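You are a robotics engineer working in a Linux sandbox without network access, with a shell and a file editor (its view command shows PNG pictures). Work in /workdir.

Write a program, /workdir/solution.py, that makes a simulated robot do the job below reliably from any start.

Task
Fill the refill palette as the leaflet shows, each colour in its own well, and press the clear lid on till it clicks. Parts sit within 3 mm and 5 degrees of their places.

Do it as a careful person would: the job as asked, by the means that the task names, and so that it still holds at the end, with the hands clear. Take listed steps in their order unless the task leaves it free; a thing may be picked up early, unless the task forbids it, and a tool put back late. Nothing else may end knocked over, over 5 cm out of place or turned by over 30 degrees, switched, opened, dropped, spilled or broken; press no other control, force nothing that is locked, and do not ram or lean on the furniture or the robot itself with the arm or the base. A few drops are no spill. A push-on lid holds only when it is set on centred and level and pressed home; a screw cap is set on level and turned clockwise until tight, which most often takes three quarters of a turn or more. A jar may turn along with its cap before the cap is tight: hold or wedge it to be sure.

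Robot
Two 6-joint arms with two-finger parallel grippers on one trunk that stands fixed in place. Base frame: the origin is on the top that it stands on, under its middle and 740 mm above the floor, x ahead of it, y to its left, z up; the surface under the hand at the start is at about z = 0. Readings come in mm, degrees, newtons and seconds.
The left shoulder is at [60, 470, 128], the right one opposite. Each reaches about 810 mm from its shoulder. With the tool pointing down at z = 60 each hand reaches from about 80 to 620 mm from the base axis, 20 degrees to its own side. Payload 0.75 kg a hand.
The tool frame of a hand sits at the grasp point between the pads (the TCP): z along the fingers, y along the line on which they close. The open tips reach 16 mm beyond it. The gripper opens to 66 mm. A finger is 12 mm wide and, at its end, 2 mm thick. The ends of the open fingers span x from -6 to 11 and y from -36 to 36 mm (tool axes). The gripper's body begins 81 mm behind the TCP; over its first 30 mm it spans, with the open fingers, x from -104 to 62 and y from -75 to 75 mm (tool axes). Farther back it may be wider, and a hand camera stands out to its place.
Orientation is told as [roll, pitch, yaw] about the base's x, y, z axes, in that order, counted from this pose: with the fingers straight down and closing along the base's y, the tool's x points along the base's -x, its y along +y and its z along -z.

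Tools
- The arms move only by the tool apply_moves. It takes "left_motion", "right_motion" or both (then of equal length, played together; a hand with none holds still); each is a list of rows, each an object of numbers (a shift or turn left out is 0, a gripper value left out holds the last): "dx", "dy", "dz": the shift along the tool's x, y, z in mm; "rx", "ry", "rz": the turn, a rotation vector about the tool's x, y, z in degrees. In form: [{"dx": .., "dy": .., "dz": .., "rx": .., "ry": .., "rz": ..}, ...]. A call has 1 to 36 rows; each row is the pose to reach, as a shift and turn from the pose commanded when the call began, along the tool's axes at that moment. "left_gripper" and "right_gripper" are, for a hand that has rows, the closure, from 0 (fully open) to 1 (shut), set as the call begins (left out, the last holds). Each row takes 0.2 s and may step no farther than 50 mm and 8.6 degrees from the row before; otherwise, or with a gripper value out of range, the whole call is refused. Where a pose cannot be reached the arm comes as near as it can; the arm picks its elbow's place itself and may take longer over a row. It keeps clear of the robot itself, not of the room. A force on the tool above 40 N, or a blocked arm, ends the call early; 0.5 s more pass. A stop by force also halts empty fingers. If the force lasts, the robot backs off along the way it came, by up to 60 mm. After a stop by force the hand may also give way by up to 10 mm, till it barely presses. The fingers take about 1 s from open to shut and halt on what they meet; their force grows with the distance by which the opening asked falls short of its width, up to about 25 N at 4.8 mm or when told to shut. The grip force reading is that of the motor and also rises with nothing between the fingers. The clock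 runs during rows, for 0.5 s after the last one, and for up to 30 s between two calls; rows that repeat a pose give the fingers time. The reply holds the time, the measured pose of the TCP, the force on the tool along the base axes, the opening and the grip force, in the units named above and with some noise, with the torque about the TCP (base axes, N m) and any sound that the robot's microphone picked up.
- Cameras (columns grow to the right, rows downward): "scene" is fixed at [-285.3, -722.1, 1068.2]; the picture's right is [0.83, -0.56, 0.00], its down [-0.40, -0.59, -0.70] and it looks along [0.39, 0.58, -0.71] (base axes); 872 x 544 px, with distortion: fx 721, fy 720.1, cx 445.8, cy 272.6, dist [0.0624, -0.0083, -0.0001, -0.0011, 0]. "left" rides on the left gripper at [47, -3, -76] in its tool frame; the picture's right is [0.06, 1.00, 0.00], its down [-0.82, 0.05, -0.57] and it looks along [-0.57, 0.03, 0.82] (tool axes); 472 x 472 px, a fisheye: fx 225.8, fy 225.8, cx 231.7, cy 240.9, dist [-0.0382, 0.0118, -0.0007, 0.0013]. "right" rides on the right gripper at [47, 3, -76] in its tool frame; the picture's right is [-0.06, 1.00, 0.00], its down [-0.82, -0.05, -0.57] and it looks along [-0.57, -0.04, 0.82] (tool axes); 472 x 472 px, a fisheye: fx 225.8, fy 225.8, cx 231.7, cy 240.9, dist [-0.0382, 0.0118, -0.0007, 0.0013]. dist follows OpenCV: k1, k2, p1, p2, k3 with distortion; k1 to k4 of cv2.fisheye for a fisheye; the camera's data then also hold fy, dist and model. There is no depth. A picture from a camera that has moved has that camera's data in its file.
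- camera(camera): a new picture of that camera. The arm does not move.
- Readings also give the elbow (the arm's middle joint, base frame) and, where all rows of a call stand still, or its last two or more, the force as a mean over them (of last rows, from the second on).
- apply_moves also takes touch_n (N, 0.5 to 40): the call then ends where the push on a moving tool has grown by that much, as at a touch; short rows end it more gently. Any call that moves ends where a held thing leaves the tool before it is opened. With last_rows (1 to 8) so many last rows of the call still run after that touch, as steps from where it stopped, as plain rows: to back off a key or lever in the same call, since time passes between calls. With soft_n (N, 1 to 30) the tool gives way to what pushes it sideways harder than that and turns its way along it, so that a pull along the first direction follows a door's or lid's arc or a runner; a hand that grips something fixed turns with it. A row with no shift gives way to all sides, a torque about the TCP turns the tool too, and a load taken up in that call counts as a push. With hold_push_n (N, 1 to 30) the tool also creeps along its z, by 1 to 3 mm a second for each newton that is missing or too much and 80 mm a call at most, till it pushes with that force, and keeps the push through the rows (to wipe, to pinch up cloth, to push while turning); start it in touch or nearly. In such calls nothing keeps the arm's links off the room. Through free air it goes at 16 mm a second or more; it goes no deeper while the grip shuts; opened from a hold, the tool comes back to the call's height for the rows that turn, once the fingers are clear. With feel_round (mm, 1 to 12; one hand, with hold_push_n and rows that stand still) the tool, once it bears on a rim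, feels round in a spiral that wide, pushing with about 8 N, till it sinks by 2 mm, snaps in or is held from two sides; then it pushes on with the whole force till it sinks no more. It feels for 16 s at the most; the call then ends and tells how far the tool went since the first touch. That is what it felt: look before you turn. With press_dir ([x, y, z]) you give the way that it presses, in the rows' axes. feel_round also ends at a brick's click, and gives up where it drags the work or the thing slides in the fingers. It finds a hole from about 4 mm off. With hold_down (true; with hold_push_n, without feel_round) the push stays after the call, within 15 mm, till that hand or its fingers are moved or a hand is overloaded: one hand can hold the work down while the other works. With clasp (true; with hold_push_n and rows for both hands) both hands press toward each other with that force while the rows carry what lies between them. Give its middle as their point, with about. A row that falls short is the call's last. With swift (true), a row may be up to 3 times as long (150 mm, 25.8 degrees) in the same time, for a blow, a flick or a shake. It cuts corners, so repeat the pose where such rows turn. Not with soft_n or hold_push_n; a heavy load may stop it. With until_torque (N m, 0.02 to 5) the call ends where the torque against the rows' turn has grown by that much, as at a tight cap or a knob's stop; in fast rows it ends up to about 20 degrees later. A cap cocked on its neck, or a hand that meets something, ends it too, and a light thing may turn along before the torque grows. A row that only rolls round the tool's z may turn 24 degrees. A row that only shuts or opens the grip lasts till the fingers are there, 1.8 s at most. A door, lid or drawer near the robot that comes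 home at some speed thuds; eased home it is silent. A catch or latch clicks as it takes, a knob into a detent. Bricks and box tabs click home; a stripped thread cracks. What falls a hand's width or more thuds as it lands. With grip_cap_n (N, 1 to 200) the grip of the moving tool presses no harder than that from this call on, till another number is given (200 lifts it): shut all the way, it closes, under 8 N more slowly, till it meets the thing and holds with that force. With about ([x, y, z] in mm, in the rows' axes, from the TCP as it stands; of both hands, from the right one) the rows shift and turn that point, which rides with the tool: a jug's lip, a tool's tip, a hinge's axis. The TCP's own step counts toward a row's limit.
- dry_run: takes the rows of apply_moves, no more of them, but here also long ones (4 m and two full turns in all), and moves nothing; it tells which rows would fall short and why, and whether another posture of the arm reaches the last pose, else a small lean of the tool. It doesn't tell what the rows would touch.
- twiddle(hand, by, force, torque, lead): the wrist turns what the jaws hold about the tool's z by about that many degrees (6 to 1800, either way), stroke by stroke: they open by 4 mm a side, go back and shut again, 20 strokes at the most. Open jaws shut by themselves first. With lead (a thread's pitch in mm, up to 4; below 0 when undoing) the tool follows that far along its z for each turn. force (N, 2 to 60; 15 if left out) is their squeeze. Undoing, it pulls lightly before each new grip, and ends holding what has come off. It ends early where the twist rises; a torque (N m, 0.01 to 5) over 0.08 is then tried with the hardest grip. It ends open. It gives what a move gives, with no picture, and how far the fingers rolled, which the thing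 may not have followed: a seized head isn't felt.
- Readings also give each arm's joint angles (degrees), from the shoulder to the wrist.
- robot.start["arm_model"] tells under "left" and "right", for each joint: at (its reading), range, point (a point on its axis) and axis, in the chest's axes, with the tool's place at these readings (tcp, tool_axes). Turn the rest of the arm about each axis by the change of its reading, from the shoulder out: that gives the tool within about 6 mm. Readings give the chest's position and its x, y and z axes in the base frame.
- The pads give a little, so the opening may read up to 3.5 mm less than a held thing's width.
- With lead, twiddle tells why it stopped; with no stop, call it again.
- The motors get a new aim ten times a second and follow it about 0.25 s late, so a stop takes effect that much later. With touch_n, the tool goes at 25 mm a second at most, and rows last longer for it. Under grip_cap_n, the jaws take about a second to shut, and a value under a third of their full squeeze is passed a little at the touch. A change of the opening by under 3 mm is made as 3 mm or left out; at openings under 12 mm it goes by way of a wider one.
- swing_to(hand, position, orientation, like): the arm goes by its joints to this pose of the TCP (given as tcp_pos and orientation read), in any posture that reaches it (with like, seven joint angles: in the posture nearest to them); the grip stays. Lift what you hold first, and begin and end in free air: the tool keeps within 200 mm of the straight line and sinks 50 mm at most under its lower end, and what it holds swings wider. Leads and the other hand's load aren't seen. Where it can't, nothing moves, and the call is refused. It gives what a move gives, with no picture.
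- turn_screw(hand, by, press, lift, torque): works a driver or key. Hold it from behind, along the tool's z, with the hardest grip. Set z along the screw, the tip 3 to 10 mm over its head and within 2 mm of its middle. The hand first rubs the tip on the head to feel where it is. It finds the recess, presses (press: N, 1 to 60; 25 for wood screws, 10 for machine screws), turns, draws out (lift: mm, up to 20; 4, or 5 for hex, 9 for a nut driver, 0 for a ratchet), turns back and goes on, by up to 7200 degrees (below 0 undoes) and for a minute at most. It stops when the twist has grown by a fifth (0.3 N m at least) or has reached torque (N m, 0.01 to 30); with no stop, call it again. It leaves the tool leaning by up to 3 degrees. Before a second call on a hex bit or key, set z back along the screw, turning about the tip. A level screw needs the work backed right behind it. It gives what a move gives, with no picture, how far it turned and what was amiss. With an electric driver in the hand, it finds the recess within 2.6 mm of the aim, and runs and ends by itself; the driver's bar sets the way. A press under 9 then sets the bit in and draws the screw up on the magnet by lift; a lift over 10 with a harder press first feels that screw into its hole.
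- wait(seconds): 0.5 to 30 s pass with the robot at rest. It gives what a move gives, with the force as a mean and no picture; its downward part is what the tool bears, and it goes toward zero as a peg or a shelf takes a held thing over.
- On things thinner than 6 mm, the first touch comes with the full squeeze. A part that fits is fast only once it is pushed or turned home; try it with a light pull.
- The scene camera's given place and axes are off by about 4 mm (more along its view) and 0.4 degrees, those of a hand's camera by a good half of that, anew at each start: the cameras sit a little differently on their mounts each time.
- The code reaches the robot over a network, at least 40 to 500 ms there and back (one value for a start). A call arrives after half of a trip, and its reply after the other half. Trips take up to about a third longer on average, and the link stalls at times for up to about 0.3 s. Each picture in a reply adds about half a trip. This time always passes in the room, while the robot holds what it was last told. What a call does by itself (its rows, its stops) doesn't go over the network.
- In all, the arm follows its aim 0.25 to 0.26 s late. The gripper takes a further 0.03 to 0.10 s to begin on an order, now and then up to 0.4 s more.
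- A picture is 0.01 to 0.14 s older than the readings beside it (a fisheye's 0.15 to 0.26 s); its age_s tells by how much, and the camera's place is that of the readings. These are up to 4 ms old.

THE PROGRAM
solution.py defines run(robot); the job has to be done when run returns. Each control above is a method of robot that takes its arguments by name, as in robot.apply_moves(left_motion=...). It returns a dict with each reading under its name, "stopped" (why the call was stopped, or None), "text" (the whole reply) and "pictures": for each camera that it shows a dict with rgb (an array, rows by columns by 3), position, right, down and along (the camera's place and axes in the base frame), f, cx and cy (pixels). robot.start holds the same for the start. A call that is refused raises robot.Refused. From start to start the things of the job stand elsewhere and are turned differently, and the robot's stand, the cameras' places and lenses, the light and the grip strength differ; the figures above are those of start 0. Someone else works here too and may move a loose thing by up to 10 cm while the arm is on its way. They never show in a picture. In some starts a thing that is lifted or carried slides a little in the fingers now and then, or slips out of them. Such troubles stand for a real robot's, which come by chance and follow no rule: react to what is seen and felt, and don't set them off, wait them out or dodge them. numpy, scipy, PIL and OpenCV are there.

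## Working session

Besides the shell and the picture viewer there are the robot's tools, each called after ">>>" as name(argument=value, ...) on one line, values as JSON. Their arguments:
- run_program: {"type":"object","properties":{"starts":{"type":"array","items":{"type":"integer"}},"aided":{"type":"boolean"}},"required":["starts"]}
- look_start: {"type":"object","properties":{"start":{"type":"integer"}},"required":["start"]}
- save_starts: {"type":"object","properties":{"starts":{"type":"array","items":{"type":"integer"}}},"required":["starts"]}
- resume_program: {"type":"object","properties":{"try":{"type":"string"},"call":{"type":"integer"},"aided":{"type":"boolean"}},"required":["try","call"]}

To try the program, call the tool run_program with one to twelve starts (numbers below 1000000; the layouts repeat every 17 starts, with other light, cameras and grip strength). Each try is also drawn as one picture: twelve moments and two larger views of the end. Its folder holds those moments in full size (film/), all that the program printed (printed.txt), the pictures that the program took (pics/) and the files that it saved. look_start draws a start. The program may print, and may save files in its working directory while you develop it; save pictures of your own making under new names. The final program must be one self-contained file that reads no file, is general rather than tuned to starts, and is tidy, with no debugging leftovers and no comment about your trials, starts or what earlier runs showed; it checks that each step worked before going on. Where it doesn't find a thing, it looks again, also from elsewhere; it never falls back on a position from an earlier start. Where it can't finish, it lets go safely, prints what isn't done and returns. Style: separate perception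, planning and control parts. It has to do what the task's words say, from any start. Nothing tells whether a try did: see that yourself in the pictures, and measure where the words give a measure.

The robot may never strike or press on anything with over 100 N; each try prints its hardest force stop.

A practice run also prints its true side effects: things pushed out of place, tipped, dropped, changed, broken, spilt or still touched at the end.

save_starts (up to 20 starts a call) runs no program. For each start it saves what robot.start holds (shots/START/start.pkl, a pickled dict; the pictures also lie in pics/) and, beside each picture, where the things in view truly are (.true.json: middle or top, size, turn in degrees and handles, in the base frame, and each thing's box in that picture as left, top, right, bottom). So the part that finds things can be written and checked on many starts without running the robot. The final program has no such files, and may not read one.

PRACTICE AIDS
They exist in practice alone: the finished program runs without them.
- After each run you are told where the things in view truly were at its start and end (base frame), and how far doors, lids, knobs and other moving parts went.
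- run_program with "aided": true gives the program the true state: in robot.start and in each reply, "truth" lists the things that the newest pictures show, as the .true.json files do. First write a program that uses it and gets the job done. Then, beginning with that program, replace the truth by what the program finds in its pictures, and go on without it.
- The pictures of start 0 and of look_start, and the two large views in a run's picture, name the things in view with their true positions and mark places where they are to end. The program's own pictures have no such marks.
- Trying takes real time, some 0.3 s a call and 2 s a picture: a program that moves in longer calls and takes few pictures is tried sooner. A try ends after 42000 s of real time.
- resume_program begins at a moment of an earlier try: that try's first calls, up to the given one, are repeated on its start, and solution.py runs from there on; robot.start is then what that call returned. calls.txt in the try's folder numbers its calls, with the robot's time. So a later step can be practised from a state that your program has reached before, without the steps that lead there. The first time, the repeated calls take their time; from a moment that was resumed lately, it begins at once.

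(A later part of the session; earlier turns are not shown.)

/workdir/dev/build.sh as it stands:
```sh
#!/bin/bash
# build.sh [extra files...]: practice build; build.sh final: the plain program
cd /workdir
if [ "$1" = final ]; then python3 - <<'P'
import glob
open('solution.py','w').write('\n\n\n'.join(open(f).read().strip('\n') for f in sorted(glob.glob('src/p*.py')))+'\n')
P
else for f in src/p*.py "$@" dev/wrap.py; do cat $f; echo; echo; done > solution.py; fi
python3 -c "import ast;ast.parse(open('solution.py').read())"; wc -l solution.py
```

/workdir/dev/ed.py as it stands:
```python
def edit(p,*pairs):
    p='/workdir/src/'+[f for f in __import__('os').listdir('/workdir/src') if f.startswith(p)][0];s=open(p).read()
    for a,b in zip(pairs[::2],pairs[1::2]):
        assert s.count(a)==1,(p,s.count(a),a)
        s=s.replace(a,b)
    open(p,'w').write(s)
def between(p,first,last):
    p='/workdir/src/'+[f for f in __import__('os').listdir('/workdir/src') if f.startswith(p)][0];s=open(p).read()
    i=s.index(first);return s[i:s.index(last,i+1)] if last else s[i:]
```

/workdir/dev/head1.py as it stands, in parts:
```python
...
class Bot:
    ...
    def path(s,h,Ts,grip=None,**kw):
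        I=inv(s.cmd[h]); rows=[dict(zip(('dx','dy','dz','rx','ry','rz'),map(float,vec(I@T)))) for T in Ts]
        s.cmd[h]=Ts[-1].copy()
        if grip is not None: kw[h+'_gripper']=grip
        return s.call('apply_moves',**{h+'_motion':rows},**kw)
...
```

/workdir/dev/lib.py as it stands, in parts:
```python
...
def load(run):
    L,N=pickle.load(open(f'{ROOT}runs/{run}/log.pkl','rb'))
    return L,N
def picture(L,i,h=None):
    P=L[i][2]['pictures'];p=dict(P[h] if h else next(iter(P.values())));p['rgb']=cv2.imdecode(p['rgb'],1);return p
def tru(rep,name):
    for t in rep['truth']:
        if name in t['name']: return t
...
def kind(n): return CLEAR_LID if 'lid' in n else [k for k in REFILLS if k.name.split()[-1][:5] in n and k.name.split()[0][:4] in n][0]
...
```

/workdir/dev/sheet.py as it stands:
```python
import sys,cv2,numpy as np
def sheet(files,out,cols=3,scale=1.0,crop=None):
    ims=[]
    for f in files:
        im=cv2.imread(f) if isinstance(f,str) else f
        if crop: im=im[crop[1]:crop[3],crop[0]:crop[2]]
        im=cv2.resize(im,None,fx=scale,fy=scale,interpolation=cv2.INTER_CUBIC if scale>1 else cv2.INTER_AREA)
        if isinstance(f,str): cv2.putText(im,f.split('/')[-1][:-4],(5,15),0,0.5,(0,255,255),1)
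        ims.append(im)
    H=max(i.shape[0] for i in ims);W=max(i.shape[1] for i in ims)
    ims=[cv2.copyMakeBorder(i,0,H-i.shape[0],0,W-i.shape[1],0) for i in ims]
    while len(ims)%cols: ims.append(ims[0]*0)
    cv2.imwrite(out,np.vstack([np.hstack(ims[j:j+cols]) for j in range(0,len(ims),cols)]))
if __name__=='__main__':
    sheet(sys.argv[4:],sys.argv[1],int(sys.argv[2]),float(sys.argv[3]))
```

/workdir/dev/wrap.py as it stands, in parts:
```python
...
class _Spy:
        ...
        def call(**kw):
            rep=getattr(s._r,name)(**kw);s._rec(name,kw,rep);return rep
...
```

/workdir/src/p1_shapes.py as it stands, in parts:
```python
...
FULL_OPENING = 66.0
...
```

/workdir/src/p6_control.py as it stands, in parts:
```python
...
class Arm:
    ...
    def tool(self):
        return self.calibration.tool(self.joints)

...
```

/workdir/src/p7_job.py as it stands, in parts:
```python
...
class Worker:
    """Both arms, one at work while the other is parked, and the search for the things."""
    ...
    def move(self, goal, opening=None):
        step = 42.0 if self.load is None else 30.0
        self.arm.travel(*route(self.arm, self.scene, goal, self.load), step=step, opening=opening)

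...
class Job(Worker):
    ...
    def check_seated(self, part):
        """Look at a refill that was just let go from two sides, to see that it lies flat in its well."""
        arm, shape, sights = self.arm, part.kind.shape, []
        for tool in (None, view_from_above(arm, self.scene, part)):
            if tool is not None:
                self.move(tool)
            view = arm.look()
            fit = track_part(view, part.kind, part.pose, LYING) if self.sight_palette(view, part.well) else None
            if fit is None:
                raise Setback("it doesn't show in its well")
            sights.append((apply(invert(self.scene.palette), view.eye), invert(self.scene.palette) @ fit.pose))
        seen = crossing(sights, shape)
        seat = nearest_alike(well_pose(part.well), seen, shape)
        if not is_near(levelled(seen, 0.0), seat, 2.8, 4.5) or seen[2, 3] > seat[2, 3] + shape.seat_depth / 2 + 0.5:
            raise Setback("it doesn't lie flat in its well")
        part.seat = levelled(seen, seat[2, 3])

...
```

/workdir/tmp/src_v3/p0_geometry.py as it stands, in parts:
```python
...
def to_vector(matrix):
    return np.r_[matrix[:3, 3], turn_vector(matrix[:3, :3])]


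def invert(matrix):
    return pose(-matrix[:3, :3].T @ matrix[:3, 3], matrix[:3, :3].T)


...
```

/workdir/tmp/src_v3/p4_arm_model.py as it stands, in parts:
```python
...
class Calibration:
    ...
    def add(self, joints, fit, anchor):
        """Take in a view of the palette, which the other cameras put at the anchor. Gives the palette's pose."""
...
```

View /tmp/a.png

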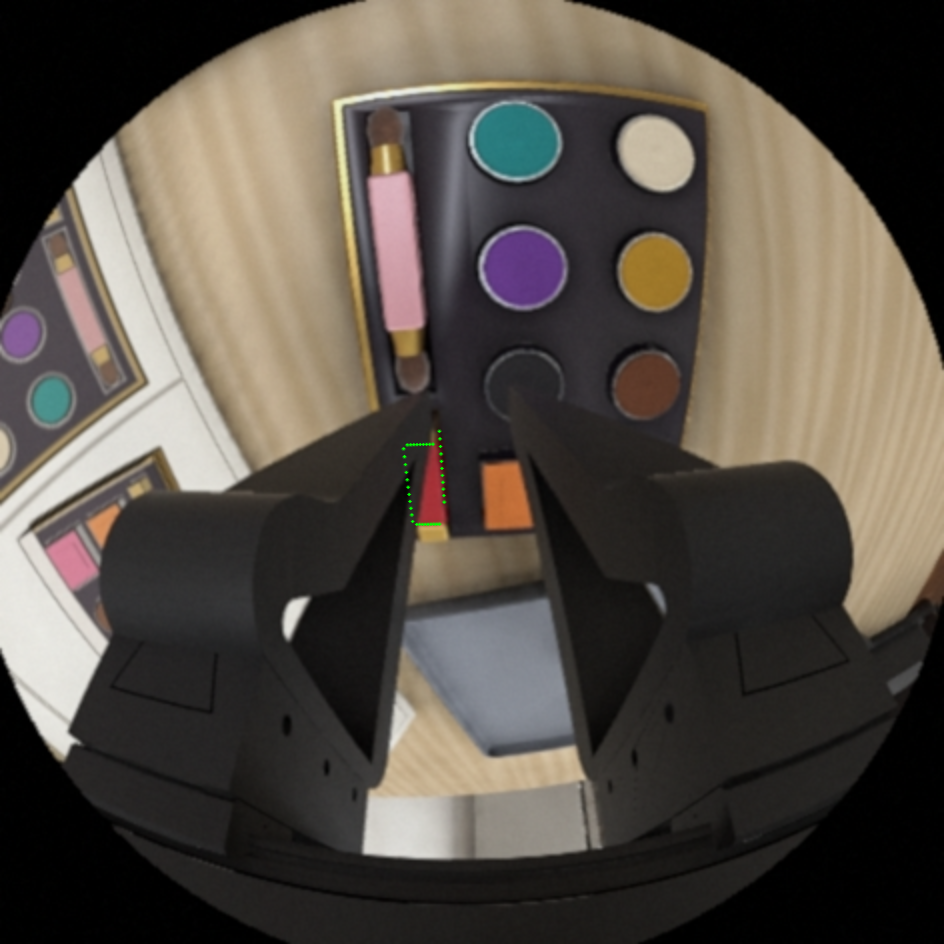

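```bash
cd /workdir; python3 - <<'E'
import sys;sys.path.insert(0,'dev')
from ed import *
edit('p7','''            if tool is not None:
                self.move(tool)
''','''            if tool is not None:
                self.move(tool, FULL_OPENING)
''')
E
ls -lt dev | head -50; ls runs | tr '\n' ' '; grep -l "slipped" runs/*/printed.txt; grep -h Setback runs/0{16,17,18,19,20,21,22}*/printed.txt | sort | uniq -c; df -h /workdir | tail -1
```

```text
total 472
-rw-r--r-- 1 agent agent    499 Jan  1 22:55 z11.py
-rw-r--r-- 1 agent agent   2163 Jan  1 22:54 z10.py
-rw-r--r-- 1 agent agent   2067 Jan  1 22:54 z9.py
-rw-r--r-- 1 agent agent   1395 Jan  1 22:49 z8.py
-rw-r--r-- 1 agent agent   1487 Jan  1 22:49 z7.py
-rw-r--r-- 1 agent agent    608 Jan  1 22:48 z6.py
-rw-r--r-- 1 agent agent   1623 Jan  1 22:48 z5.py
-rw-r--r-- 1 agent agent    878 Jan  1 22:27 z4.py
-rw-r--r-- 1 agent agent   1991 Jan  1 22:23 z3.py
-rw-r--r-- 1 agent agent   1062 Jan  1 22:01 z2.py
-rw-r--r-- 1 agent agent   1018 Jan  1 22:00 z1.py
-rw-r--r-- 1 agent agent   3558 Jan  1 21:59 wrap.py
-rw-r--r-- 1 agent agent   2181 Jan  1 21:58 y13.py
-rw-r--r-- 1 agent agent   2075 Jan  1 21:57 y12.py
-rw-r--r-- 1 agent agent   1384 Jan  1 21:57 zm.py
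-rw-r--r-- 1 agent agent   2514 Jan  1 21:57 lib.py
-rw-r--r-- 1 agent agent    644 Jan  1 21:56 y11.py
-rw-r--r-- 1 agent agent    934 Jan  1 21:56 y10.py
-rw-r--r-- 1 agent agent   1139 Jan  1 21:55 y9.py
-rw-r--r-- 1 agent agent   2274 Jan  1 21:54 y8.py
-rw-r--r-- 1 agent agent   1609 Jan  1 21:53 y7.py
-rw-r--r-- 1 agent agent    603 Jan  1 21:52 th.py
-rw-r--r-- 1 agent agent   2151 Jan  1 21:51 y6.py
-rw-r--r-- 1 agent agent   2012 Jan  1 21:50 y5.py
-rw-r--r-- 1 agent agent   1342 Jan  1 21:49 y4.py
-rw-r--r-- 1 agent agent   1989 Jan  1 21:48 y3.py
-rw-r--r-- 1 agent agent   1469 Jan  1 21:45 y2.py
-rw-r--r-- 1 agent agent   1682 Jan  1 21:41 y1.py
-rw-r--r-- 1 agent agent    487 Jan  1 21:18 ed.py
-rw-r--r-- 1 agent agent   1180 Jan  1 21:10 nd.py
-rw-r--r-- 1 agent agent   1268 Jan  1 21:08 ov.py
-rw-r--r-- 1 agent agent   1318 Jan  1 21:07 tr.py
-rw-r--r-- 1 agent agent   2071 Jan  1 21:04 sm.py
-rw-r--r-- 1 agent agent   1907 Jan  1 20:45 x10.py
-rw-r--r-- 1 agent agent    789 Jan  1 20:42 x11.py
-rw-r--r-- 1 agent agent   2082 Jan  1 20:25 x9.py
-rw-r--r-- 1 agent agent   1233 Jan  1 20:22 x8.py
-rw-r--r-- 1 agent agent   1541 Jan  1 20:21 x3.py
-rw-r--r-- 1 agent agent   1924 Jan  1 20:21 x7.py
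-rw-r--r-- 1 agent agent   1156 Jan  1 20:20 x6.py
-rw-r--r-- 1 agent agent    606 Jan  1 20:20 x5.py
-rw-r--r-- 1 agent agent   1444 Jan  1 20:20 x4.py
-rw-r--r-- 1 agent agent    682 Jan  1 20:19 x2.py
-rw-r--r-- 1 agent agent   1961 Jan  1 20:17 x1.py
-rw-r--r-- 1 agent agent    378 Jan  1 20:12 w3.py
-rw-r--r-- 1 agent agent   1171 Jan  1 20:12 w2.py
-rw-r--r-- 1 agent agent   1017 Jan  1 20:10 w1.py
-rw-r--r-- 1 agent agent   1011 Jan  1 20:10 v9.py
-rw-r--r-- 1 agent agent   1032 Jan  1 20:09 v8.py
002_start1 003_start1 004_start1 005_start1 005_start4 006_start1 007_start1 007_start8 008_start1 009_start0 009_start2 009_start3 010_start5 011_start1 011_start5 012_start1 012_start12 012_start5 012_start7 013_start1 013_start12 013_start5 013_start8 014_start1 014_start12 014_start5 014_start8 015_start0 015_start1 016_start0 016_start11 016_start13 016_start14 016_start3 016_start6 016_start7 016_start9 017_start6 018_start6 019_start16 020_start10 020_start12 020_start15 020_start16 020_start2 020_start4 020_start5 020_start6 020_start8 020_start9 021_start100 021_start101 021_start102 021_start103 021_start104 021_start105 021_start106 021_start107 021_start108 021_start109 021_start110 021_start111 022_start1 022_start11 022_start13 022_start14 022_start3 022_start30 022_start31 022_start47 022_start48 022_start7       1 Setback with the brush: it doesn't go in.
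      8 Setback with the cream eyeshadow: it no longer lies where it was seen.
      7 Setback with the cream eyeshadow: the left arm fell short.
      1 Setback with the gold eyeshadow: it doesn't go in.
      1 Setback with the gold eyeshadow: it no longer lies where it was seen.
      2 Setback with the lip gloss: it doesn't lie flat in its well.
      2 Setback with the lip gloss: it doesn't show in its well.
      1 Setback with the orange blusher: it doesn't go in.
      3 Setback with the pink blusher: it doesn't lie flat in its well.
      3 Setback with the purple eyeshadow: it doesn't go in.
      1 Setback with the teal eyeshadow: it no longer lies where it was seen.
/dev/vda        252G  5.7G   76G   7% /grep: runs/019*/printed.txt: No such file or directory
```

```bash
cd /workdir; cat > dev/z12.py <<'E'
"""Changes of the hold between pick-up and the first line-up."""
import sys,glob;sys.path.insert(0,'/workdir/dev')
from lib import *
R=[]
for run in sys.argv[1:]:
    L,N=load(run);h=None
    for i,t,d in N:
        if t=='pick_up': h=(i,d)
        if t=='line_up' and h:
            c=to_vector(invert(h[1]['held'])@d['held']);s=d['held'][:3,3]-h[1]['held'][:3,3]
            ops=[L[j][2][h[1]['hand']+'_opening'] for j in range(h[0],i) if h[1]['hand']+'_opening' in L[j][2]]
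            R.append(s)
            if np.abs(s).max()>1.3 or abs(c[5])>1.5 or np.ptp(ops)>.6: print(run,h[0],i,h[1]['part'],s.round(1),'twist %.1f'%c[5],'op',min(ops),max(ops))
            h=None
print(len(R),np.std(R,0))
E
python3 dev/z12.py $(ls runs | grep -E "^02[012]_")
```

```text
020_start16 135 140 teal eyeshadow [0.6 0.  6.6] twist 0.0 op 24.4 24.4
020_start2 420 426 clear lid [-1.4  0.   0.3] twist -0.1 op 21.0 21.0
020_start4 319 325 clear lid [ 0.2 -0.   3.6] twist 0.2 op 21.0 21.0
020_start5 346 351 clear lid [-1.4  0.   0.2] twist -0.1 op 21.1 21.1
020_start6 309 320 lip gloss [0.2 0.  1.5] twist 0.0 op 10.8 10.8
020_start8 364 367 clear lid [-1.5  0.   0.1] twist 0.0 op 21.0 21.0
020_start9 51 59 cream eyeshadow [ 0.1 -0.   1.7] twist 0.0 op 24.4 24.5
020_start9 310 327 orange blusher [0.3 0.  3.8] twist 0.0 op 30.8 30.8
020_start9 377 384 lip gloss [0.2 0.  1.5] twist 0.0 op 10.8 10.8
021_start100 212 222 pink blusher [0.1 0.  1.4] twist 0.0 op 31.0 31.0
021_start100 243 256 orange blusher [0.1 0.  1.5] twist 0.0 op 31.0 31.0
021_start101 310 319 clear lid [-1.4  0.   0.2] twist 0.0 op 21.1 21.1
021_start103 234 244 orange blusher [0.3 0.  3.2] twist 0.0 op 30.8 30.8
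021_start104 41 46 cream eyeshadow [-0.2 -0.   2.1] twist 0.0 op 24.6 24.6
021_start104 231 241 pink blusher [0.2 0.  3.1] twist 0.0 op 31.0 31.0
021_start104 357 362 clear lid [0.  0.  2.5] twist 0.3 op 21.1 21.1
021_start107 526 532 clear lid [-1.6  0.   0.4] twist -0.0 op 21.1 21.1
021_start109 384 391 clear lid [-1.3  0.  -0.1] twist 0.1 op 21.0 21.0
021_start110 392 400 orange blusher [ 0.2 -0.   2.2] twist 0.0 op 31.2 31.2
021_start110 490 493 clear lid [-1.4  0.  -0.1] twist -0.0 op 21.3 21.3Traceback (most recent call last):
  File "/workdir/dev/z12.py", line 13, in <module>
    if np.abs(s).max()>1.3 or abs(c[5])>1.5 or np.ptp(ops)>.6: print(run,h[0],i,h[1]['part'],s.round(1),'twist %.1f'%c[5],'op',min(ops),max(ops))
                                               ~~~~~~^^^^^
    return _methods._ptp(a, axis=axis, out=out, **kwargs)
           ~~~~~~~~~~~~~^^^^^^^^^^^^^^^^^^^^^^^^^^^^^^^^^
    umr_maximum(a, axis, None, out, keepdims),
    ~~~~~~~~~~~^^^^^^^^^^^^^^^^^^^^^^^^^^^^^^
ValueError: zero-size array to reduction operation maximum which has no identity
```

```bash
cd /workdir; cat > dev/inject.py <<'E'
# ---- practice only: let carried things fall, to try the recovery
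_DROPPED=set();_RNG=None;_P=0.5
_move=Worker.move
def _move_dropping(self,goal,opening=None):
    global _RNG
    if _RNG is None: _RNG=np.random.default_rng(int(abs(self.robot.start['pictures']['scene']['position'][0])*100)+_SEED)
    load,arm=self.load,self.arm
    if load is None or load.part in _DROPPED: return _move(self,goal,opening)
    _DROPPED.add(load.part)
    if _RNG.random()>(_PL if load.part is self.scene.lid else _P): return _move(self,goal,opening)
    follow=arm._follow
    def split(aims,opening=None):
        arm._follow=follow
        k=int(np.clip(_RNG.uniform(0,1.1)*len(aims),1,len(aims)-3))
        follow(aims[:k]);print('drop',load.part.kind.name,(arm.tool@load.held)[:3,3].round())
        follow(aims[k:k+2],load.part.kind.shape.grip_width+5);follow(aims[k+2:]+[aims[-1]]*3,0.0)
    arm._follow=split
    _move(self,goal,opening)
Worker.move=_move_dropping
_SEED=0;_PL=0.8;_P=0.35
E
dev/build.sh dev/inject.py
```

```text
1976 solution.py
```

>>> run_program(starts=[0,2,5,8,9,12], aided=true)

```text
start 0: the program ran to its end; ended at 635 s after 392 calls; force stops 0; side effects: none; picture: runs/023_start0/film.png
truly, at the start (base frame, mm): refill palette middle [299.0, -2.0, 7.0], turned -6.0 degrees; cream eyeshadow refill middle [134.0, 176.0, 6.0], turned 171.0 degrees; gold eyeshadow refill middle [283.0, 213.0, 10.0], turned -90.0 degrees; brown eyeshadow refill middle [283.0, 357.0, 10.0], turned -90.0 degrees; teal eyeshadow refill middle [117.0, 225.0, 6.0], turned 18.0 degrees; purple eyeshadow refill middle [229.0, 357.0, 10.0], turned -90.0 degrees; black eyeshadow refill middle [283.0, 309.0, 10.0], turned -90.0 degrees; pink blusher refill middle [342.0, 245.0, 10.0], turned -86.0 degrees; orange blusher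 refill middle [342.0, 325.0, 10.0], turned -95.0 degrees; double-ended brush middle [93.0, -104.0, 6.0], turned 38.0 degrees; mini lip gloss middle [214.0, -268.0, 10.0], turned -84.0 degrees; clear palette lid middle [314.0, -208.0, 28.0], turned -89.0 degrees; palette leaflet middle [515.0, 60.0, 133.0], turned -90.0 degrees; lid tray middle [284.0, -208.0, 13.0], turned -89.0 degrees; blue eyeshadow refill middle [283.0, 261.0, 10.0], turned -90.0 degrees; green eyeshadow refill middle [229.0, 309.0, 10.0], turned -90.0 degrees
truly, at the end (base frame, mm): refill palette middle [299.0, -2.0, 7.0], turned -6.0 degrees; cream eyeshadow refill middle [238.0, 41.0, 14.0], turned 46.0 degrees; gold eyeshadow refill middle [282.0, 89.0, 13.0], turned -7.0 degrees; brown eyeshadow refill middle [318.0, 33.0, 14.0], turned -36.0 degrees; teal eyeshadow refill middle [233.0, -2.0, 14.0], turned -163.0 degrees; purple eyeshadow refill middle [273.0, -6.0, 14.0], turned -176.0 degrees; black eyeshadow refill middle [313.0, -11.0, 14.0], turned 24.0 degrees; pink blusher refill middle [361.0, 28.0, 14.0], turned -96.0 degrees; orange blusher refill middle [357.0, -15.0, 14.0], turned 174.0 degrees; double-ended brush middle [186.0, -70.0, 14.0], turned -71.0 degrees; mini lip gloss middle [345.0, -51.0, 16.0], turned -6.0 degrees; clear palette lid middle [314.0, -208.0, 28.0], turned -89.0 degrees; blue plug middle [351.0, -536.0, 5.0], turned -90.0 degrees; lit mirror middle [475.0, -542.0, 105.0], turned -90.0 degrees; blue lead middle [246.0, -570.0, 2.0]; blue plug middle [349.0, -604.0, 5.0], turned -90.0 degrees
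drop gold eyeshadow [281.  70.  34.]
Setback with the gold eyeshadow: it slipped out of the fingers.
drop teal eyeshadow [122. 211.  38.]
Setback with the teal eyeshadow: it slipped out of the fingers.
drop brush [188. -75.  20.]
Setback with the brush: it slipped out of the fingers.
Setback with the brush: the fingers didn't close on it.
Setback with the brush: it no longer lies where it was seen.
Setback with the brush: the fingers didn't close on it.
Setback with the brush: the fingers didn't close on it.
Setback with the brush: the fingers didn't close on it.
Setback with the brush: the fingers didn't close on it.
Not done: the gold eyeshadow can't be found within reach; the brush took too many attempts; so the lid is left off.
calls 393 pics 111 real 673 cpu 47

start 2: the program ran to its end; ended at 652 s after 420 calls; force stops 0; side effects: none; picture: runs/023_start2/film.png
truly, at the start (base frame, mm): refill palette middle [256.0, 63.0, 7.0], turned -152.0 degrees; cream eyeshadow refill middle [141.0, 303.0, 6.0], turned -16.0 degrees; gold eyeshadow refill middle [283.0, 213.0, 10.0], turned -90.0 degrees; brown eyeshadow refill middle [283.0, 357.0, 10.0], turned -90.0 degrees; teal eyeshadow refill middle [71.0, 199.0, 6.0], turned 121.0 degrees; purple eyeshadow refill middle [229.0, 357.0, 10.0], turned -90.0 degrees; black eyeshadow refill middle [283.0, 309.0, 10.0], turned -90.0 degrees; pink blusher refill middle [342.0, 245.0, 10.0], turned -86.0 degrees; orange blusher refill middle [342.0, 325.0, 10.0], turned -95.0 degrees; double-ended brush middle [102.0, -70.0, 6.0], turned -16.0 degrees; mini lip gloss middle [215.0, -149.0, 10.0], turned -82.0 degrees; clear palette lid middle [310.0, -210.0, 28.0], turned -90.0 degrees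; palette leaflet middle [514.0, 115.0, 133.0], turned -89.0 degrees; lid tray middle [280.0, -210.0, 13.0], turned -90.0 degrees; refill tray middle [285.0, 285.0, 7.0], turned -90.0 degrees; blue eyeshadow refill middle [283.0, 261.0, 10.0], turned -90.0 degrees
truly, at the end (base frame, mm): refill palette middle [255.0, 64.0, 7.0], turned -152.0 degrees; cream eyeshadow refill middle [329.0, 63.0, 14.0], turned 43.0 degrees; gold eyeshadow refill middle [295.0, 44.0, 14.0], turned -105.0 degrees; brown eyeshadow refill middle [259.0, 25.0, 14.0], turned -142.0 degrees; teal eyeshadow refill middle [309.0, 100.0, 14.0], turned -130.0 degrees; purple eyeshadow refill middle [274.0, 82.0, 14.0], turned -67.0 degrees; black eyeshadow refill middle [239.0, 63.0, 14.0], turned 18.0 degrees; pink blusher refill middle [221.0, 4.0, 14.0], turned 29.0 degrees; orange blusher refill middle [201.0, 42.0, 14.0], turned -152.0 degrees; double-ended brush middle [262.0, 117.0, 16.0], turned 28.0 degrees; mini lip gloss middle [189.0, 78.0, 16.0], turned -152.0 degrees; clear palette lid middle [255.0, 64.0, 27.0], turned -152.0 degrees; blue plug middle [351.0, -536.0, 5.0], turned -90.0 degrees; lit mirror middle [475.0, -542.0, 105.0], turned -90.0 degrees; blue lead middle [246.0, -570.0, 2.0]; blue plug middle [349.0, -604.0, 5.0], turned -90.0 degrees
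drop cream eyeshadow [327.  62.  34.]
Setback with the cream eyeshadow: it slipped out of the fingers.
drop gold eyeshadow [283. 204.  41.]
Setback with the gold eyeshadow: it slipped out of the fingers.
drop purple eyeshadow [253. 203.  38.]
Setback with the purple eyeshadow: it slipped out of the fingers.
drop black eyeshadow [261. 198.  37.]
Setback with the black eyeshadow: it slipped out of the fingers.
drop clear lid [ 306. -201.   46.]
Setback with the lid: it slipped out of the fingers.
The palette is filled and its lid is on.
calls 421 pics 116 real 728 cpu 55

start 5: the program ran to its end; ended at 770 s after 424 calls; force stops 0; side effects: none; picture: runs/023_start5/film.png
truly, at the start (base frame, mm): refill palette middle [303.0, 16.0, 7.0], turned 10.0 degrees; cream eyeshadow refill middle [83.0, 243.0, 6.0], turned 66.0 degrees; gold eyeshadow refill middle [283.0, 213.0, 10.0], turned -90.0 degrees; brown eyeshadow refill middle [283.0, 357.0, 10.0], turned -90.0 degrees; teal eyeshadow refill middle [98.0, 176.0, 6.0], turned -96.0 degrees; purple eyeshadow refill middle [229.0, 357.0, 10.0], turned -90.0 degrees; black eyeshadow refill middle [283.0, 309.0, 10.0], turned -90.0 degrees; pink blusher refill middle [342.0, 245.0, 10.0], turned -86.0 degrees; orange blusher refill middle [342.0, 325.0, 10.0], turned -95.0 degrees; double-ended brush middle [97.0, -115.0, 6.0], turned -58.0 degrees; mini lip gloss middle [121.0, -207.0, 6.0], turned 62.0 degrees; clear palette lid middle [310.0, -210.0, 28.0], turned -90.0 degrees; palette leaflet middle [517.0, 69.0, 133.0], turned -89.0 degrees; lid tray middle [280.0, -210.0, 13.0], turned -90.0 degrees; green eyeshadow refill middle [229.0, 309.0, 10.0], turned -90.0 degrees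; blue eyeshadow refill middle [283.0, 261.0, 10.0], turned -90.0 degrees
truly, at the end (base frame, mm): refill palette middle [302.0, 17.0, 7.0], turned 10.0 degrees; cream eyeshadow refill middle [232.0, 42.0, 14.0], turned 163.0 degrees; gold eyeshadow refill middle [271.0, 48.0, 14.0], turned -101.0 degrees; brown eyeshadow refill middle [311.0, 55.0, 14.0], turned 20.0 degrees; teal eyeshadow refill middle [239.0, -1.0, 14.0], turned 36.0 degrees; purple eyeshadow refill middle [279.0, 6.0, 14.0], turned -178.0 degrees; black eyeshadow refill middle [318.0, 13.0, 14.0], turned 38.0 degrees; pink blusher refill middle [355.0, 62.0, 14.0], turned 100.0 degrees; orange blusher refill middle [361.0, 19.0, 14.0], turned 10.0 degrees; double-ended brush middle [279.0, -32.0, 16.0], turned -170.0 degrees; mini lip gloss middle [361.0, -18.0, 16.0], turned -170.0 degrees; clear palette lid middle [302.0, 17.0, 27.0], turned -170.0 degrees; blue plug middle [351.0, -536.0, 5.0], turned -90.0 degrees; lit mirror middle [475.0, -542.0, 105.0], turned -90.0 degrees; blue plug middle [349.0, -604.0, 5.0], turned -90.0 degrees; blue lead middle [246.0, -570.0, 2.0]
drop cream eyeshadow [149. 161.  35.]
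Setback with the cream eyeshadow: it slipped out of the fingers.
drop teal eyeshadow [225.  22.  34.]
Setback with the teal eyeshadow: it slipped out of the fingers.
drop purple eyeshadow [229. 354.  40.]
Setback with the purple eyeshadow: it slipped out of the fingers.
drop lip gloss [ 119. -201.   58.]
Setback with the lip gloss: it slipped out of the fingers.
The palette is filled and its lid is on.
calls 425 pics 108 real 824 cpu 48

start 8: the program ran to its end; ended at 913 s after 511 calls; force stops 0; side effects: none; picture: runs/023_start8/film.png
truly, at the start (base frame, mm): refill palette middle [287.0, 23.0, 7.0], turned -87.0 degrees; cream eyeshadow refill middle [99.0, 304.0, 6.0], turned 121.0 degrees; gold eyeshadow refill middle [283.0, 213.0, 10.0], turned -90.0 degrees; brown eyeshadow refill middle [283.0, 357.0, 10.0], turned -90.0 degrees; teal eyeshadow refill middle [87.0, 203.0, 6.0], turned 135.0 degrees; purple eyeshadow refill middle [229.0, 357.0, 10.0], turned -90.0 degrees; black eyeshadow refill middle [283.0, 309.0, 10.0], turned -90.0 degrees; pink blusher refill middle [342.0, 245.0, 10.0], turned -86.0 degrees; orange blusher refill middle [342.0, 325.0, 10.0], turned -95.0 degrees; double-ended brush middle [102.0, -183.0, 6.0], turned 116.0 degrees; mini lip gloss middle [182.0, -66.0, 6.0], turned -83.0 degrees; clear palette lid middle [315.0, -220.0, 28.0], turned -88.0 degrees; palette leaflet middle [515.0, 60.0, 133.0], turned -90.0 degrees; blue eyeshadow refill middle [283.0, 261.0, 10.0], turned -90.0 degrees; refill tray middle [285.0, 285.0, 7.0], turned -90.0 degrees; green eyeshadow refill middle [229.0, 309.0, 10.0], turned -90.0 degrees
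truly, at the end (base frame, mm): refill palette middle [287.0, 23.0, 7.0], turned -87.0 degrees; cream eyeshadow refill middle [320.0, 90.0, 14.0], turned -107.0 degrees; gold eyeshadow refill middle [321.0, 50.0, 14.0], turned 17.0 degrees; brown eyeshadow refill middle [323.0, 10.0, 14.0], turned -101.0 degrees; teal eyeshadow refill middle [276.0, 88.0, 14.0], turned -154.0 degrees; purple eyeshadow refill middle [265.0, 157.0, 6.0], turned 44.0 degrees; black eyeshadow refill middle [280.0, 8.0, 14.0], turned 162.0 degrees; pink blusher refill middle [326.0, -34.0, 14.0], turned 3.0 degrees; orange blusher refill middle [283.0, -36.0, 14.0], turned 3.0 degrees; double-ended brush middle [129.0, -128.0, 12.0], turned 162.0 degrees; mini lip gloss middle [245.0, -31.0, 16.0], turned 93.0 degrees; clear palette lid middle [315.0, -220.0, 28.0], turned -88.0 degrees; blue plug middle [350.0, -536.0, 5.0], turned -90.0 degrees; lit mirror middle [475.0, -542.0, 105.0], turned -90.0 degrees; blue plug middle [349.0, -604.0, 5.0], turned -90.0 degrees; blue lead middle [246.0, -570.0, 2.0]
drop gold eyeshadow [289. 194.  39.]
Setback with the gold eyeshadow: it slipped out of the fingers.
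Setback with the gold eyeshadow: the fingers don't get down beside it.
Setback with the gold eyeshadow: the fingers don't get down beside it.
Setback with the gold eyeshadow: the fingers don't get down beside it.
Setback with the gold eyeshadow: the fingers don't get down beside it.
Setback with the gold eyeshadow: the fingers don't get down beside it.
drop brown eyeshadow [288. 347.  42.]
Setback with the brown eyeshadow: it slipped out of the fingers.
drop purple eyeshadow [268. 111.  36.]
Setback with the purple eyeshadow: it slipped out of the fingers.
drop brush [ 138. -115.   35.]
Setback with the brush: it slipped out of the fingers.
Setback with the brush: the fingers didn't close on it.
Setback with the brush: the fingers didn't close on it.
Setback with the brush: the fingers didn't close on it.
Setback with the brush: the fingers didn't close on it.
Setback with the brush: the fingers didn't close on it.
Setback with the brush: the fingers didn't close on it.
Not done: the purple eyeshadow can't be found within reach; the brush took too many attempts; so the lid is left off.
calls 512 pics 135 real 964 cpu 51

start 9: the program ran to its end; ended at 1076 s after 628 calls; force stops 0; side effects: none; picture: runs/023_start9/film.png
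truly, at the start (base frame, mm): refill palette middle [322.0, 46.0, 7.0], turned -94.0 degrees; cream eyeshadow refill middle [106.0, 183.0, 6.0], turned -63.0 degrees; gold eyeshadow refill middle [287.0, 211.0, 10.0], turned -93.0 degrees; brown eyeshadow refill middle [296.0, 355.0, 10.0], turned -93.0 degrees; teal eyeshadow refill middle [133.0, 270.0, 6.0], turned 167.0 degrees; purple eyeshadow refill middle [242.0, 358.0, 10.0], turned -93.0 degrees; black eyeshadow refill middle [293.0, 307.0, 10.0], turned -93.0 degrees; pink blusher refill middle [348.0, 240.0, 10.0], turned -89.0 degrees; orange blusher refill middle [353.0, 320.0, 10.0], turned -98.0 degrees; double-ended brush middle [102.0, -152.0, 6.0], turned 143.0 degrees; mini lip gloss middle [208.0, -268.0, 10.0], turned -85.0 degrees; clear palette lid middle [310.0, -210.0, 28.0], turned -90.0 degrees; palette leaflet middle [515.0, 60.0, 133.0], turned -90.0 degrees; lid tray middle [280.0, -210.0, 13.0], turned -90.0 degrees; blue eyeshadow refill middle [290.0, 259.0, 10.0], turned -93.0 degrees; refill tray middle [294.0, 283.0, 7.0], turned -93.0 degrees
truly, at the end (base frame, mm): refill palette middle [321.0, 47.0, 7.0], turned -94.0 degrees; cream eyeshadow refill middle [361.0, 110.0, 14.0], turned 64.0 degrees; gold eyeshadow refill middle [358.0, 70.0, 14.0], turned -99.0 degrees; brown eyeshadow refill middle [356.0, 30.0, 14.0], turned -166.0 degrees; teal eyeshadow refill middle [318.0, 112.0, 14.0], turned -67.0 degrees; purple eyeshadow refill middle [315.0, 73.0, 14.0], turned -67.0 degrees; black eyeshadow refill middle [313.0, 33.0, 14.0], turned 94.0 degrees; pink blusher refill middle [353.0, -14.0, 14.0], turned -3.0 degrees; orange blusher refill middle [310.0,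 -11.0, 14.0], turned 176.0 degrees; double-ended brush middle [279.0, 81.0, 16.0], turned -93.0 degrees; mini lip gloss middle [274.0, -2.0, 16.0], turned -93.0 degrees; clear palette lid middle [312.0, 42.0, 33.0], turned -93.0 degrees; blue plug middle [350.0, -536.0, 5.0], turned -90.0 degrees; lit mirror middle [475.0, -542.0, 105.0], turned -90.0 degrees; blue lead middle [246.0, -570.0, 2.0]; blue plug middle [349.0, -604.0, 5.0], turned -90.0 degrees
drop cream eyeshadow [360. 110.  34.]
Setback with the cream eyeshadow: it slipped out of the fingers.
drop gold eyeshadow [338. 105.  36.]
Setback with the gold eyeshadow: it slipped out of the fingers.
drop orange blusher [332. 188.  38.]
Setback with the orange blusher: it slipped out of the fingers.
drop lip gloss [ 221. -226.   57.]
Setback with the lip gloss: it slipped out of the fingers.
drop clear lid [327.  40.  32.]
Setback with the lid: it slipped out of the fingers.
Not done: the gold eyeshadow can't be found within reach; the brown eyeshadow can't be found within reach; the teal eyeshadow can't be found within reach; the purple eyeshadow can't be found within reach; the black eyeshadow can't be found within reach; the orange blusher can't be found within reach; so the lid is left off.
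calls 629 pics 207 real 1099 cpu 75

start 12: the program ran to its end; ended at 714 s after 427 calls; force stops 0; side effects: none; picture: runs/023_start12/film.png
truly, at the start (base frame, mm): refill palette middle [260.0, 46.0, 7.0], turned 83.0 degrees; cream eyeshadow refill middle [123.0, 187.0, 6.0], turned 125.0 degrees; gold eyeshadow refill middle [286.0, 209.0, 10.0], turned -92.0 degrees; brown eyeshadow refill middle [290.0, 353.0, 10.0], turned -92.0 degrees; teal eyeshadow refill middle [62.0, 213.0, 6.0], turned 130.0 degrees; purple eyeshadow refill middle [237.0, 355.0, 10.0], turned -92.0 degrees; black eyeshadow refill middle [289.0, 305.0, 10.0], turned -92.0 degrees; pink blusher refill middle [346.0, 239.0, 10.0], turned -88.0 degrees; orange blusher refill middle [348.0, 319.0, 10.0], turned -97.0 degrees; double-ended brush middle [116.0, -128.0, 6.0], turned 176.0 degrees; mini lip gloss middle [108.0, -193.0, 6.0], turned -107.0 degrees; clear palette lid middle [310.0, -210.0, 28.0], turned -90.0 degrees; palette leaflet middle [514.0, 66.0, 133.0], turned -90.0 degrees; lid tray middle [280.0, -210.0, 13.0], turned -90.0 degrees; blue eyeshadow refill middle [287.0, 257.0, 10.0], turned -92.0 degrees; green eyeshadow refill middle [235.0, 307.0, 10.0], turned -92.0 degrees
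truly, at the end (base frame, mm): refill palette middle [260.0, 46.0, 7.0], turned 83.0 degrees; cream eyeshadow refill middle [216.0, -14.0, 14.0], turned 87.0 degrees; gold eyeshadow refill middle [221.0, 26.0, 14.0], turned -110.0 degrees; brown eyeshadow refill middle [226.0, 65.0, 14.0], turned -149.0 degrees; teal eyeshadow refill middle [258.0, -19.0, 14.0], turned -127.0 degrees; purple eyeshadow refill middle [264.0, 20.0, 14.0], turned -89.0 degrees; black eyeshadow refill middle [269.0, 60.0, 14.0], turned 32.0 degrees; pink blusher refill middle [232.0, 109.0, 14.0], turned 83.0 degrees; orange blusher refill middle [274.0, 104.0, 14.0], turned -98.0 degrees; double-ended brush middle [300.0, 11.0, 16.0], turned 83.0 degrees; mini lip gloss middle [310.0, 92.0, 16.0], turned -97.0 degrees; clear palette lid middle [289.0, -108.0, 42.0], turned -93.0 degrees; blue plug middle [350.0, -536.0, 5.0], turned -90.0 degrees; lit mirror middle [475.0, -542.0, 105.0], turned -90.0 degrees; blue lead middle [246.0, -570.0, 2.0]; blue plug middle [349.0, -604.0, 5.0], turned -90.0 degrees
drop pink blusher [344. 238.  43.]
Setback with the pink blusher: it slipped out of the fingers.
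drop clear lid [ 289. -104.   41.]
Setback with the lid: it slipped out of the fingers.
Setback with the lid: it no longer lies where it was seen.
Not done: the clear lid can't be found within reach.
calls 428 pics 123 real 803 cpu 83
```

```bash
cd /workdir; cat dev/lib.py; cat dev/ov.py; python3 dev/sm.py 023_start0 | grep -A14 "brush'" | head -70
```

```text
"""Loads the program's parts (without the job) for offline work."""
import glob,pickle,json,sys,os
import numpy as np, cv2
np.set_printoptions(precision=2,suppress=True,linewidth=200)
ROOT='/workdir/'
for f in sorted(glob.glob(ROOT+'src/p*.py')): exec(compile(open(f).read(),f,'exec'))
from sheet import sheet
def tool_read(rep,h): return pose(rep[h+'_tcp_pos'],Rotation.from_euler('xyz',rep[h+'_orientation'],degrees=True).as_matrix()@TOOL_DOWN)
def show(view,g=0.7,k=200): return (np.clip(view.image*np.array([1.18,1,.76])*k/255*0.8,0,1)**g*255).astype(np.uint8)[...,::-1].copy()
def dots(im,px,col=(0,255,0),z=1,o=(0,0),r=1):
    for a in px:
        if np.all(np.abs(a)<5000): cv2.circle(im,tuple(int(x) for x in ((a-o+.5)*z-.5)*16),int(16*r),col,-1,cv2.LINE_AA,4)
def shots(s): return pickle.load(open(f'{ROOT}shots/{s}/start.pkl','rb'))
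def truths(s):
    T={}
    for c in ('scene','left','right'):
        for t in json.load(open(f'{ROOT}shots/{s}/pics/000_{c}.true.json'))['things']: T[t['name']]=t
    return T
def load(run):
    L,N=pickle.load(open(f'{ROOT}runs/{run}/log.pkl','rb'))
    return L,N
def picture(L,i,h=None):
    P=L[i][2]['pictures'];p=dict(P[h] if h else next(iter(P.values())));p['rgb']=cv2.imdecode(p['rgb'],1);return p
def tru(rep,name):
    for t in rep['truth']:
        if name in t['name']: return t
def overlay(v,T,model,z=1,crop=None):
    im=show(v)
    if z!=1: im=cv2.resize(im,None,fx=z,fy=z,interpolation=cv2.INTER_CUBIC)
    P=[]
    for e in model:
        e=e.moved(T);f,a,iv,g=find_edges(v,e,2);px=v.project(e.points);ok=g&(np.abs(((px-f)*a).sum(1))<.7)
        dots(im,px[ok],(0,255,0),z);dots(im,px[iv&~ok],(0,0,255),z);P.append(px)
    if crop:
        c=(np.vstack(P).mean(0)*z).astype(int);r=int(crop*z);im=cv2.copyMakeBorder(im,r,r,r,r,0)[max(c[1],0):max(c[1],0)+2*r,max(c[0],0):max(c[0],0)+2*r]
    return im
def kind(n): return CLEAR_LID if 'lid' in n else [k for k in REFILLS if k.name.split()[-1][:5] in n and k.name.split()[0][:4] in n][0]
_TB={}
def V(L,i,d):
    h=next(iter(L[i][2]['pictures']));key=(id(L),len(L),h)
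    if key not in _TB:
        _TB[key]=[]
        for j in [j for j,l in enumerate(L) if l[0]=='camera' and h in l[2]['pictures']][:4]: p=picture(L,j);View(p,told_place(p),_TB[key])
    return View(picture(L,i),d['place'],_TB[key],d['mount'],d['opening'])
def SV(p): return View(p,told_place(p),[])
def part_overlay(v,k,T,z=3,crop=70): return overlay(v,T,lid_edges() if k.shape is LID else face_edges(apply(invert(T),v.eye),k),z,crop)
"""ov.py run call...: the part fits of these pictures, drawn."""
import sys;sys.path.insert(0,'/workdir/dev')
from lib import *
L,N=load(sys.argv[1]);ims=[]
opt=dict(a[1:].split('=') for a in sys.argv[2:] if a[0]=='-');z=int(opt.get('z',3));crop=int(opt.get('c',75))
for c in [int(a) for a in sys.argv[2:] if a[0]!='-']:
    d=[d for i,t,d in N if i==c and t=='look'][0];v=V(L,c,d)
    tp=[d for i,t,d in N if i==c and t=='track_part'];fp=[d for i,t,d in N if i==c and t=='follow_palette' and d['fit']]
    if 'pal' in opt and fp:
        T=fp[-1]['fit']['pose'];im=overlay(v,T,palette_edges(apply(invert(T),v.eye),WELLS,[]),z,None)
    elif tp and 'raw' not in opt:
        good=[d for d in tp if d['fit']];d=good[0] if good else tp[0]
        im=part_overlay(v,kind(d['part']),d['fit']['pose'] if d['fit'] else d['guess'],z,crop)
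    else: im=cv2.resize(show(v),None,fx=z,fy=z,interpolation=cv2.INTER_CUBIC)
    cv2.putText(im,str(c),(5,20),0,.6,(0,255,255),2);ims.append(im)
n=int(opt.get('n',3));h=max(i.shape[0] for i in ims);w=max(i.shape[1] for i in ims)
ims=[cv2.copyMakeBorder(i,0,h-i.shape[0],0,w-i.shape[1],0) for i in ims];ims+=[np.zeros_like(ims[0])]*(-len(ims)%n)
cv2.imwrite('/tmp/a.png',np.vstack([np.hstack(ims[i:i+n]) for i in range(0,len(ims),n)]))
 280     0 put_in_place {'part': 'brush'}
 284     0 crossing (95.0 -107.9 0.6 y39.8 t0.1)
 285   470 settle calls 0
 286   471 sink left -1.3 at [  95.5  -106.79    4.31] calls 1
 289   475 pick_up brush left held (3.9 0.0 21.6 y-0.8 t0.0) op 11.0 calls 9
 292   488 recover {}
 295   492 put_in_place {'part': 'brush'}
 303     0 crossing (189.6 -56.7 6.9 y-68.6 t0.1)
 305   513 settle calls 1
 306   515 sink left -0.5 at [190.06 -59.79   6.72] calls 1
 307   517 recover {}
 310   520 put_in_place {'part': 'brush'}
 314     0 recover {}
 315   526 put_in_place {'part': 'brush'}
 319     0 crossing (189.8 -58.0 6.3 y-67.6 t0.1)
 320   532 settle calls 0
 321   533 sink left -0.3 at [189.84 -60.78   6.78] calls 1
 322   535 recover {}
 325   538 put_in_place {'part': 'brush'}
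 329     0 crossing (189.8 -59.2 6.5 y-66.6 t0.1)
 330   545 settle calls 0
 331   546 sink left -0.4 at [190.58 -62.51   6.77] calls 1
 332   548 recover {}
 335   551 put_in_place {'part': 'brush'}
 339     0 crossing (189.1 -60.7 6.8 y-69.5 t0.0)
 340   557 settle calls 0
 341   558 sink left -1.2 at [188.7  -64.01   6.03] calls 1
 342   560 recover {}
 345   564 put_in_place {'part': 'brush'}
 349     0 crossing (188.8 -62.0 -4.6 y-70.3 t0.0)
 351   571 settle calls 1
 352   572 sink left -0.7 at [186.98 -60.04   4.83] calls 1
 353   574 recover {}
 356   578 put_in_place {'part': 'lip gloss'}
 362     0 crossing (216.0 -262.9 2.7 y-83.8 t0.0)
 364   594 settle calls 1
 365   595 sink left 0.7 at [ 216.42 -262.26    9.89] calls 1
 368   598 pick_up lip gloss right held (2.6 -0.0 23.6 y-0.0 t0.0) op 11.0 calls 12
 374   610 settle calls 1
 379   615 settle calls 4
 379   615 line_up (346.7 -45.6 9.4 y-6.1 t0.1) held (2.6 0.0 23.5 y-0.0 t0.0) calls 11
 381   617 sink left 0.1 at [346.34 -46.34   9.94] calls 2
 383   620 sink left 1.1 at [346.53 -46.13  10.14] calls 2
```

```bash
cd /workdir; cat > dev/raw.py <<'E'
"""raw.py run:call ...: the last picture at or before each call."""
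import sys;sys.path.insert(0,'/workdir/dev')
from lib import *
ims=[];C={}
opt=dict(a[1:].split('=') for a in sys.argv[1:] if a[0]=='-');n=int(opt.get('n',3))
for a in [a for a in sys.argv[1:] if a[0]!='-']:
    run,c=a.split(':');c=int(c)
    if run not in C: C[run]=load(run)[0]
    L=C[run];c=max(i for i,l in enumerate(L) if l[0]=='camera' and i<=c)
    im=picture(L,c)['rgb'][...,::-1][:400,:472].copy();cv2.putText(im,'%s:%d'%(run[4:],c),(5,15),0,.5,(0,255,255),1);ims.append(im)
ims+=[np.zeros_like(ims[0])]*(-len(ims)%n)
cv2.imwrite('/tmp/a.png',np.vstack([np.hstack(ims[i:i+n]) for i in range(0,len(ims),n)]))
E
python3 dev/sm.py 023_start8 -q | grep -A3 "brush'\|purple\|gold" | grep -v "^--"| head -60; python3 dev/sm.py 023_start12 -q | tail -12
```

```text
  49     0 put_in_place {'part': 'gold eyeshadow'}
  62   142 recover {}
  65   146 put_in_place {'part': 'gold eyeshadow'}
  76   162 recover {}
  77   164 put_in_place {'part': 'gold eyeshadow'}
  84   176 recover {}
  85   177 put_in_place {'part': 'gold eyeshadow'}
  92   189 recover {}
  93   190 put_in_place {'part': 'gold eyeshadow'}
 101   204 recover {}
 102   205 put_in_place {'part': 'gold eyeshadow'}
 111   219 recover {}
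 112   220 put_in_place {'part': 'gold eyeshadow'}
 143     0 check_seated off [-0.38  0.1   0.  ] yaw 9.5
 143     0 put_in_place {'part': 'brown eyeshadow'}
 155   293 recover {}
 218     0 put_in_place {'part': 'purple eyeshadow'}
 231   416 recover {}
 234   420 put_in_place {'part': 'purple eyeshadow'}
 265     0 recover {}
 266   487 put_in_place {'part': 'black eyeshadow'}
 293     0 check_seated off [-0.24 -0.18  0.  ] yaw -19.8
 347     0 put_in_place {'part': 'brush'}
 361   660 recover {}
 364   665 put_in_place {'part': 'brush'}
 381     0 recover {}
 387   710 put_in_place {'part': 'brush'}
 397     0 recover {}
 404   736 put_in_place {'part': 'brush'}
 413     0 recover {}
 420   760 put_in_place {'part': 'brush'}
 429     0 recover {}
 436   784 put_in_place {'part': 'brush'}
 444     0 recover {}
 451   807 put_in_place {'part': 'brush'}
 462     0 recover {}
 469   834 put_in_place {'part': 'lip gloss'}
 507     0 check_seated off [ 0.72 -0.17  0.  ] yaw 0.0
 250     0 put_in_place {'part': 'orange blusher'}
 274     0 check_seated off [0.49 0.06 0.  ] yaw -0.2
 274     0 put_in_place {'part': 'brush'}
 306     0 check_seated off [ 1.58 -0.17  0.  ] yaw -0.0
 306     0 put_in_place {'part': 'lip gloss'}
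 343     0 check_seated off [-0.39  0.12  0.  ] yaw -1.4
 346     0 put_in_place {'part': 'clear lid'}
 358   532 recover {}
 368     0 put_in_place {'part': 'clear lid'}
 377     0 recover {}
 384     0 put_in_place {'part': 'clear lid'}
 425     0 recover {}
```

```bash
cd /workdir; python3 dev/raw.py 023_start0:301 023_start0:303 023_start8:372 023_start8:381 023_start8:72 023_start8:83 023_start12:375 023_start12:377 023_start8:240; python3 - <<'E'
import sys;sys.path.insert(0,'/workdir/dev')
from lib import *
for run,c,n in (('023_start0',303,'brush'),('023_start0',329,'brush'),('023_start8',381,'brush'),('023_start8',375,'brush'),('023_start8',83,'gold'),('023_start8',240,'purple'),('023_start12',377,'clear'),('023_start0',200,'gold')):
    L,N=load(run)
    for j in range(c,0,-1):
        t=tru(L[j][2],n) if 'truth' in L[j][2] else None
        if t: print(run,j,t['name'],t['centre'],t['yaw'],t['tilt']);break
E
python3 dev/sm.py 023_start8 364 387 -v | cut -c1-150 | grep -v "None$"
```

```text
023_start0 303 double-ended brush [187.0, -63.0, 13.0] -69.0 34
023_start0 329 double-ended brush [187.0, -65.0, 13.0] -67.0 36
023_start8 381 double-ended brush [138.0, -111.0, 14.0] 159.0 8
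023_start8 375 double-ended brush [138.0, -113.0, 13.0] 159.0 22
023_start8 83 gold eyeshadow refill [287.0, 193.0, 10.0] -95.0 0
023_start8 240 purple eyeshadow refill [265.0, 157.0, 6.0] 44.0 180
023_start12 377 clear palette lid [289.0, -108.0, 42.0] -93.0 1
023_start0 200 gold eyeshadow refill [282.0, 89.0, 13.0] -7.0 90
 364   665 put_in_place {'part': 'brush'}
 367     0 look right (244.3 0.9 108.6 y-88.6 t0.1) op 22.0
 369     0 look right (245.0 1.2 129.3 y-88.5 t0.3) op 22.0
 371     0 look right (201.0 -169.7 129.3 y-0.2 t0.4) op 22.0
 371     0 track_part brush (134.5 -112.5 4.0 y160.0 t0.0) -> (133.9 -110.6 -1.6 y160.6 t0.1) n73 s0.65
 371     0 search_part brush floor 4 (133.9 -110.6 -1.6 y160.6 t0.1) n73 s0.65
 373     0 look right (179.9 -127.7 67.8 y-19.2 t0.1) op 22.0
 373     0 track_part brush (133.6 -113.1 4.0 y160.0 t0.0) -> (133.9 -111.3 3.7 y156.9 t0.0) n77 s0.69
 373     0 track_part brush (121.6 -108.6 4.0 y160.0 t0.0) -> (122.3 -106.9 -4.7 y157.6 t0.0) n55 s0.49
 373     0 search_part brush floor 4 (133.9 -111.3 3.7 y156.9 t0.0) n77 s0.69
 373     0 track_part lip gloss (176.3 -65.9 4.0 y100.0 t0.0) -> (177.1 -66.2 -0.4 y97.0 t0.2) n62 s0.78
 373     0 search_part lip gloss floor 4 (177.1 -66.2 -0.4 y97.0 t0.2) n62 s0.78
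 375     0 look right (136.6 -113.5 39.5 y-23.1 t0.2) op 22.0
 375     0 track_part brush (133.8 -111.4 0.0 y-23.1 t0.0) -> (134.5 -111.6 -6.7 y-21.9 t0.0) n81 s0.72
 375     0 crossing (133.7 -111.3 -4.5 y-21.9 t0.0)
 375     0 resting_pose (132.2 -110.5 0.0 y-21.9 t0.0)
 378   696 settle calls 2
 379   698 sink left -0.6 at [ 131.64 -111.11    4.87] calls 1
 381     0 look right (134.1 -111.4 22.0 y-21.2 t0.4) op 10.8
 381     0 track_part brush (131.5 -110.4 -0.2 y-21.2 t0.4) -> (131.3 -109.9 6.1 y-20.8 t0.5) n45 s0.54
 381     0 track_part brush (131.5 -110.4 -3.7 y-21.2 t0.4) -> (133.1 -111.0 -3.9 y-23.0 t0.7) n39 s0.46
 381     0 recover {}
 385   707 sink left 0.3 at [ 131.32 -114.85   -0.74] calls 2
 387   710 put_in_place {'part': 'brush'}
```

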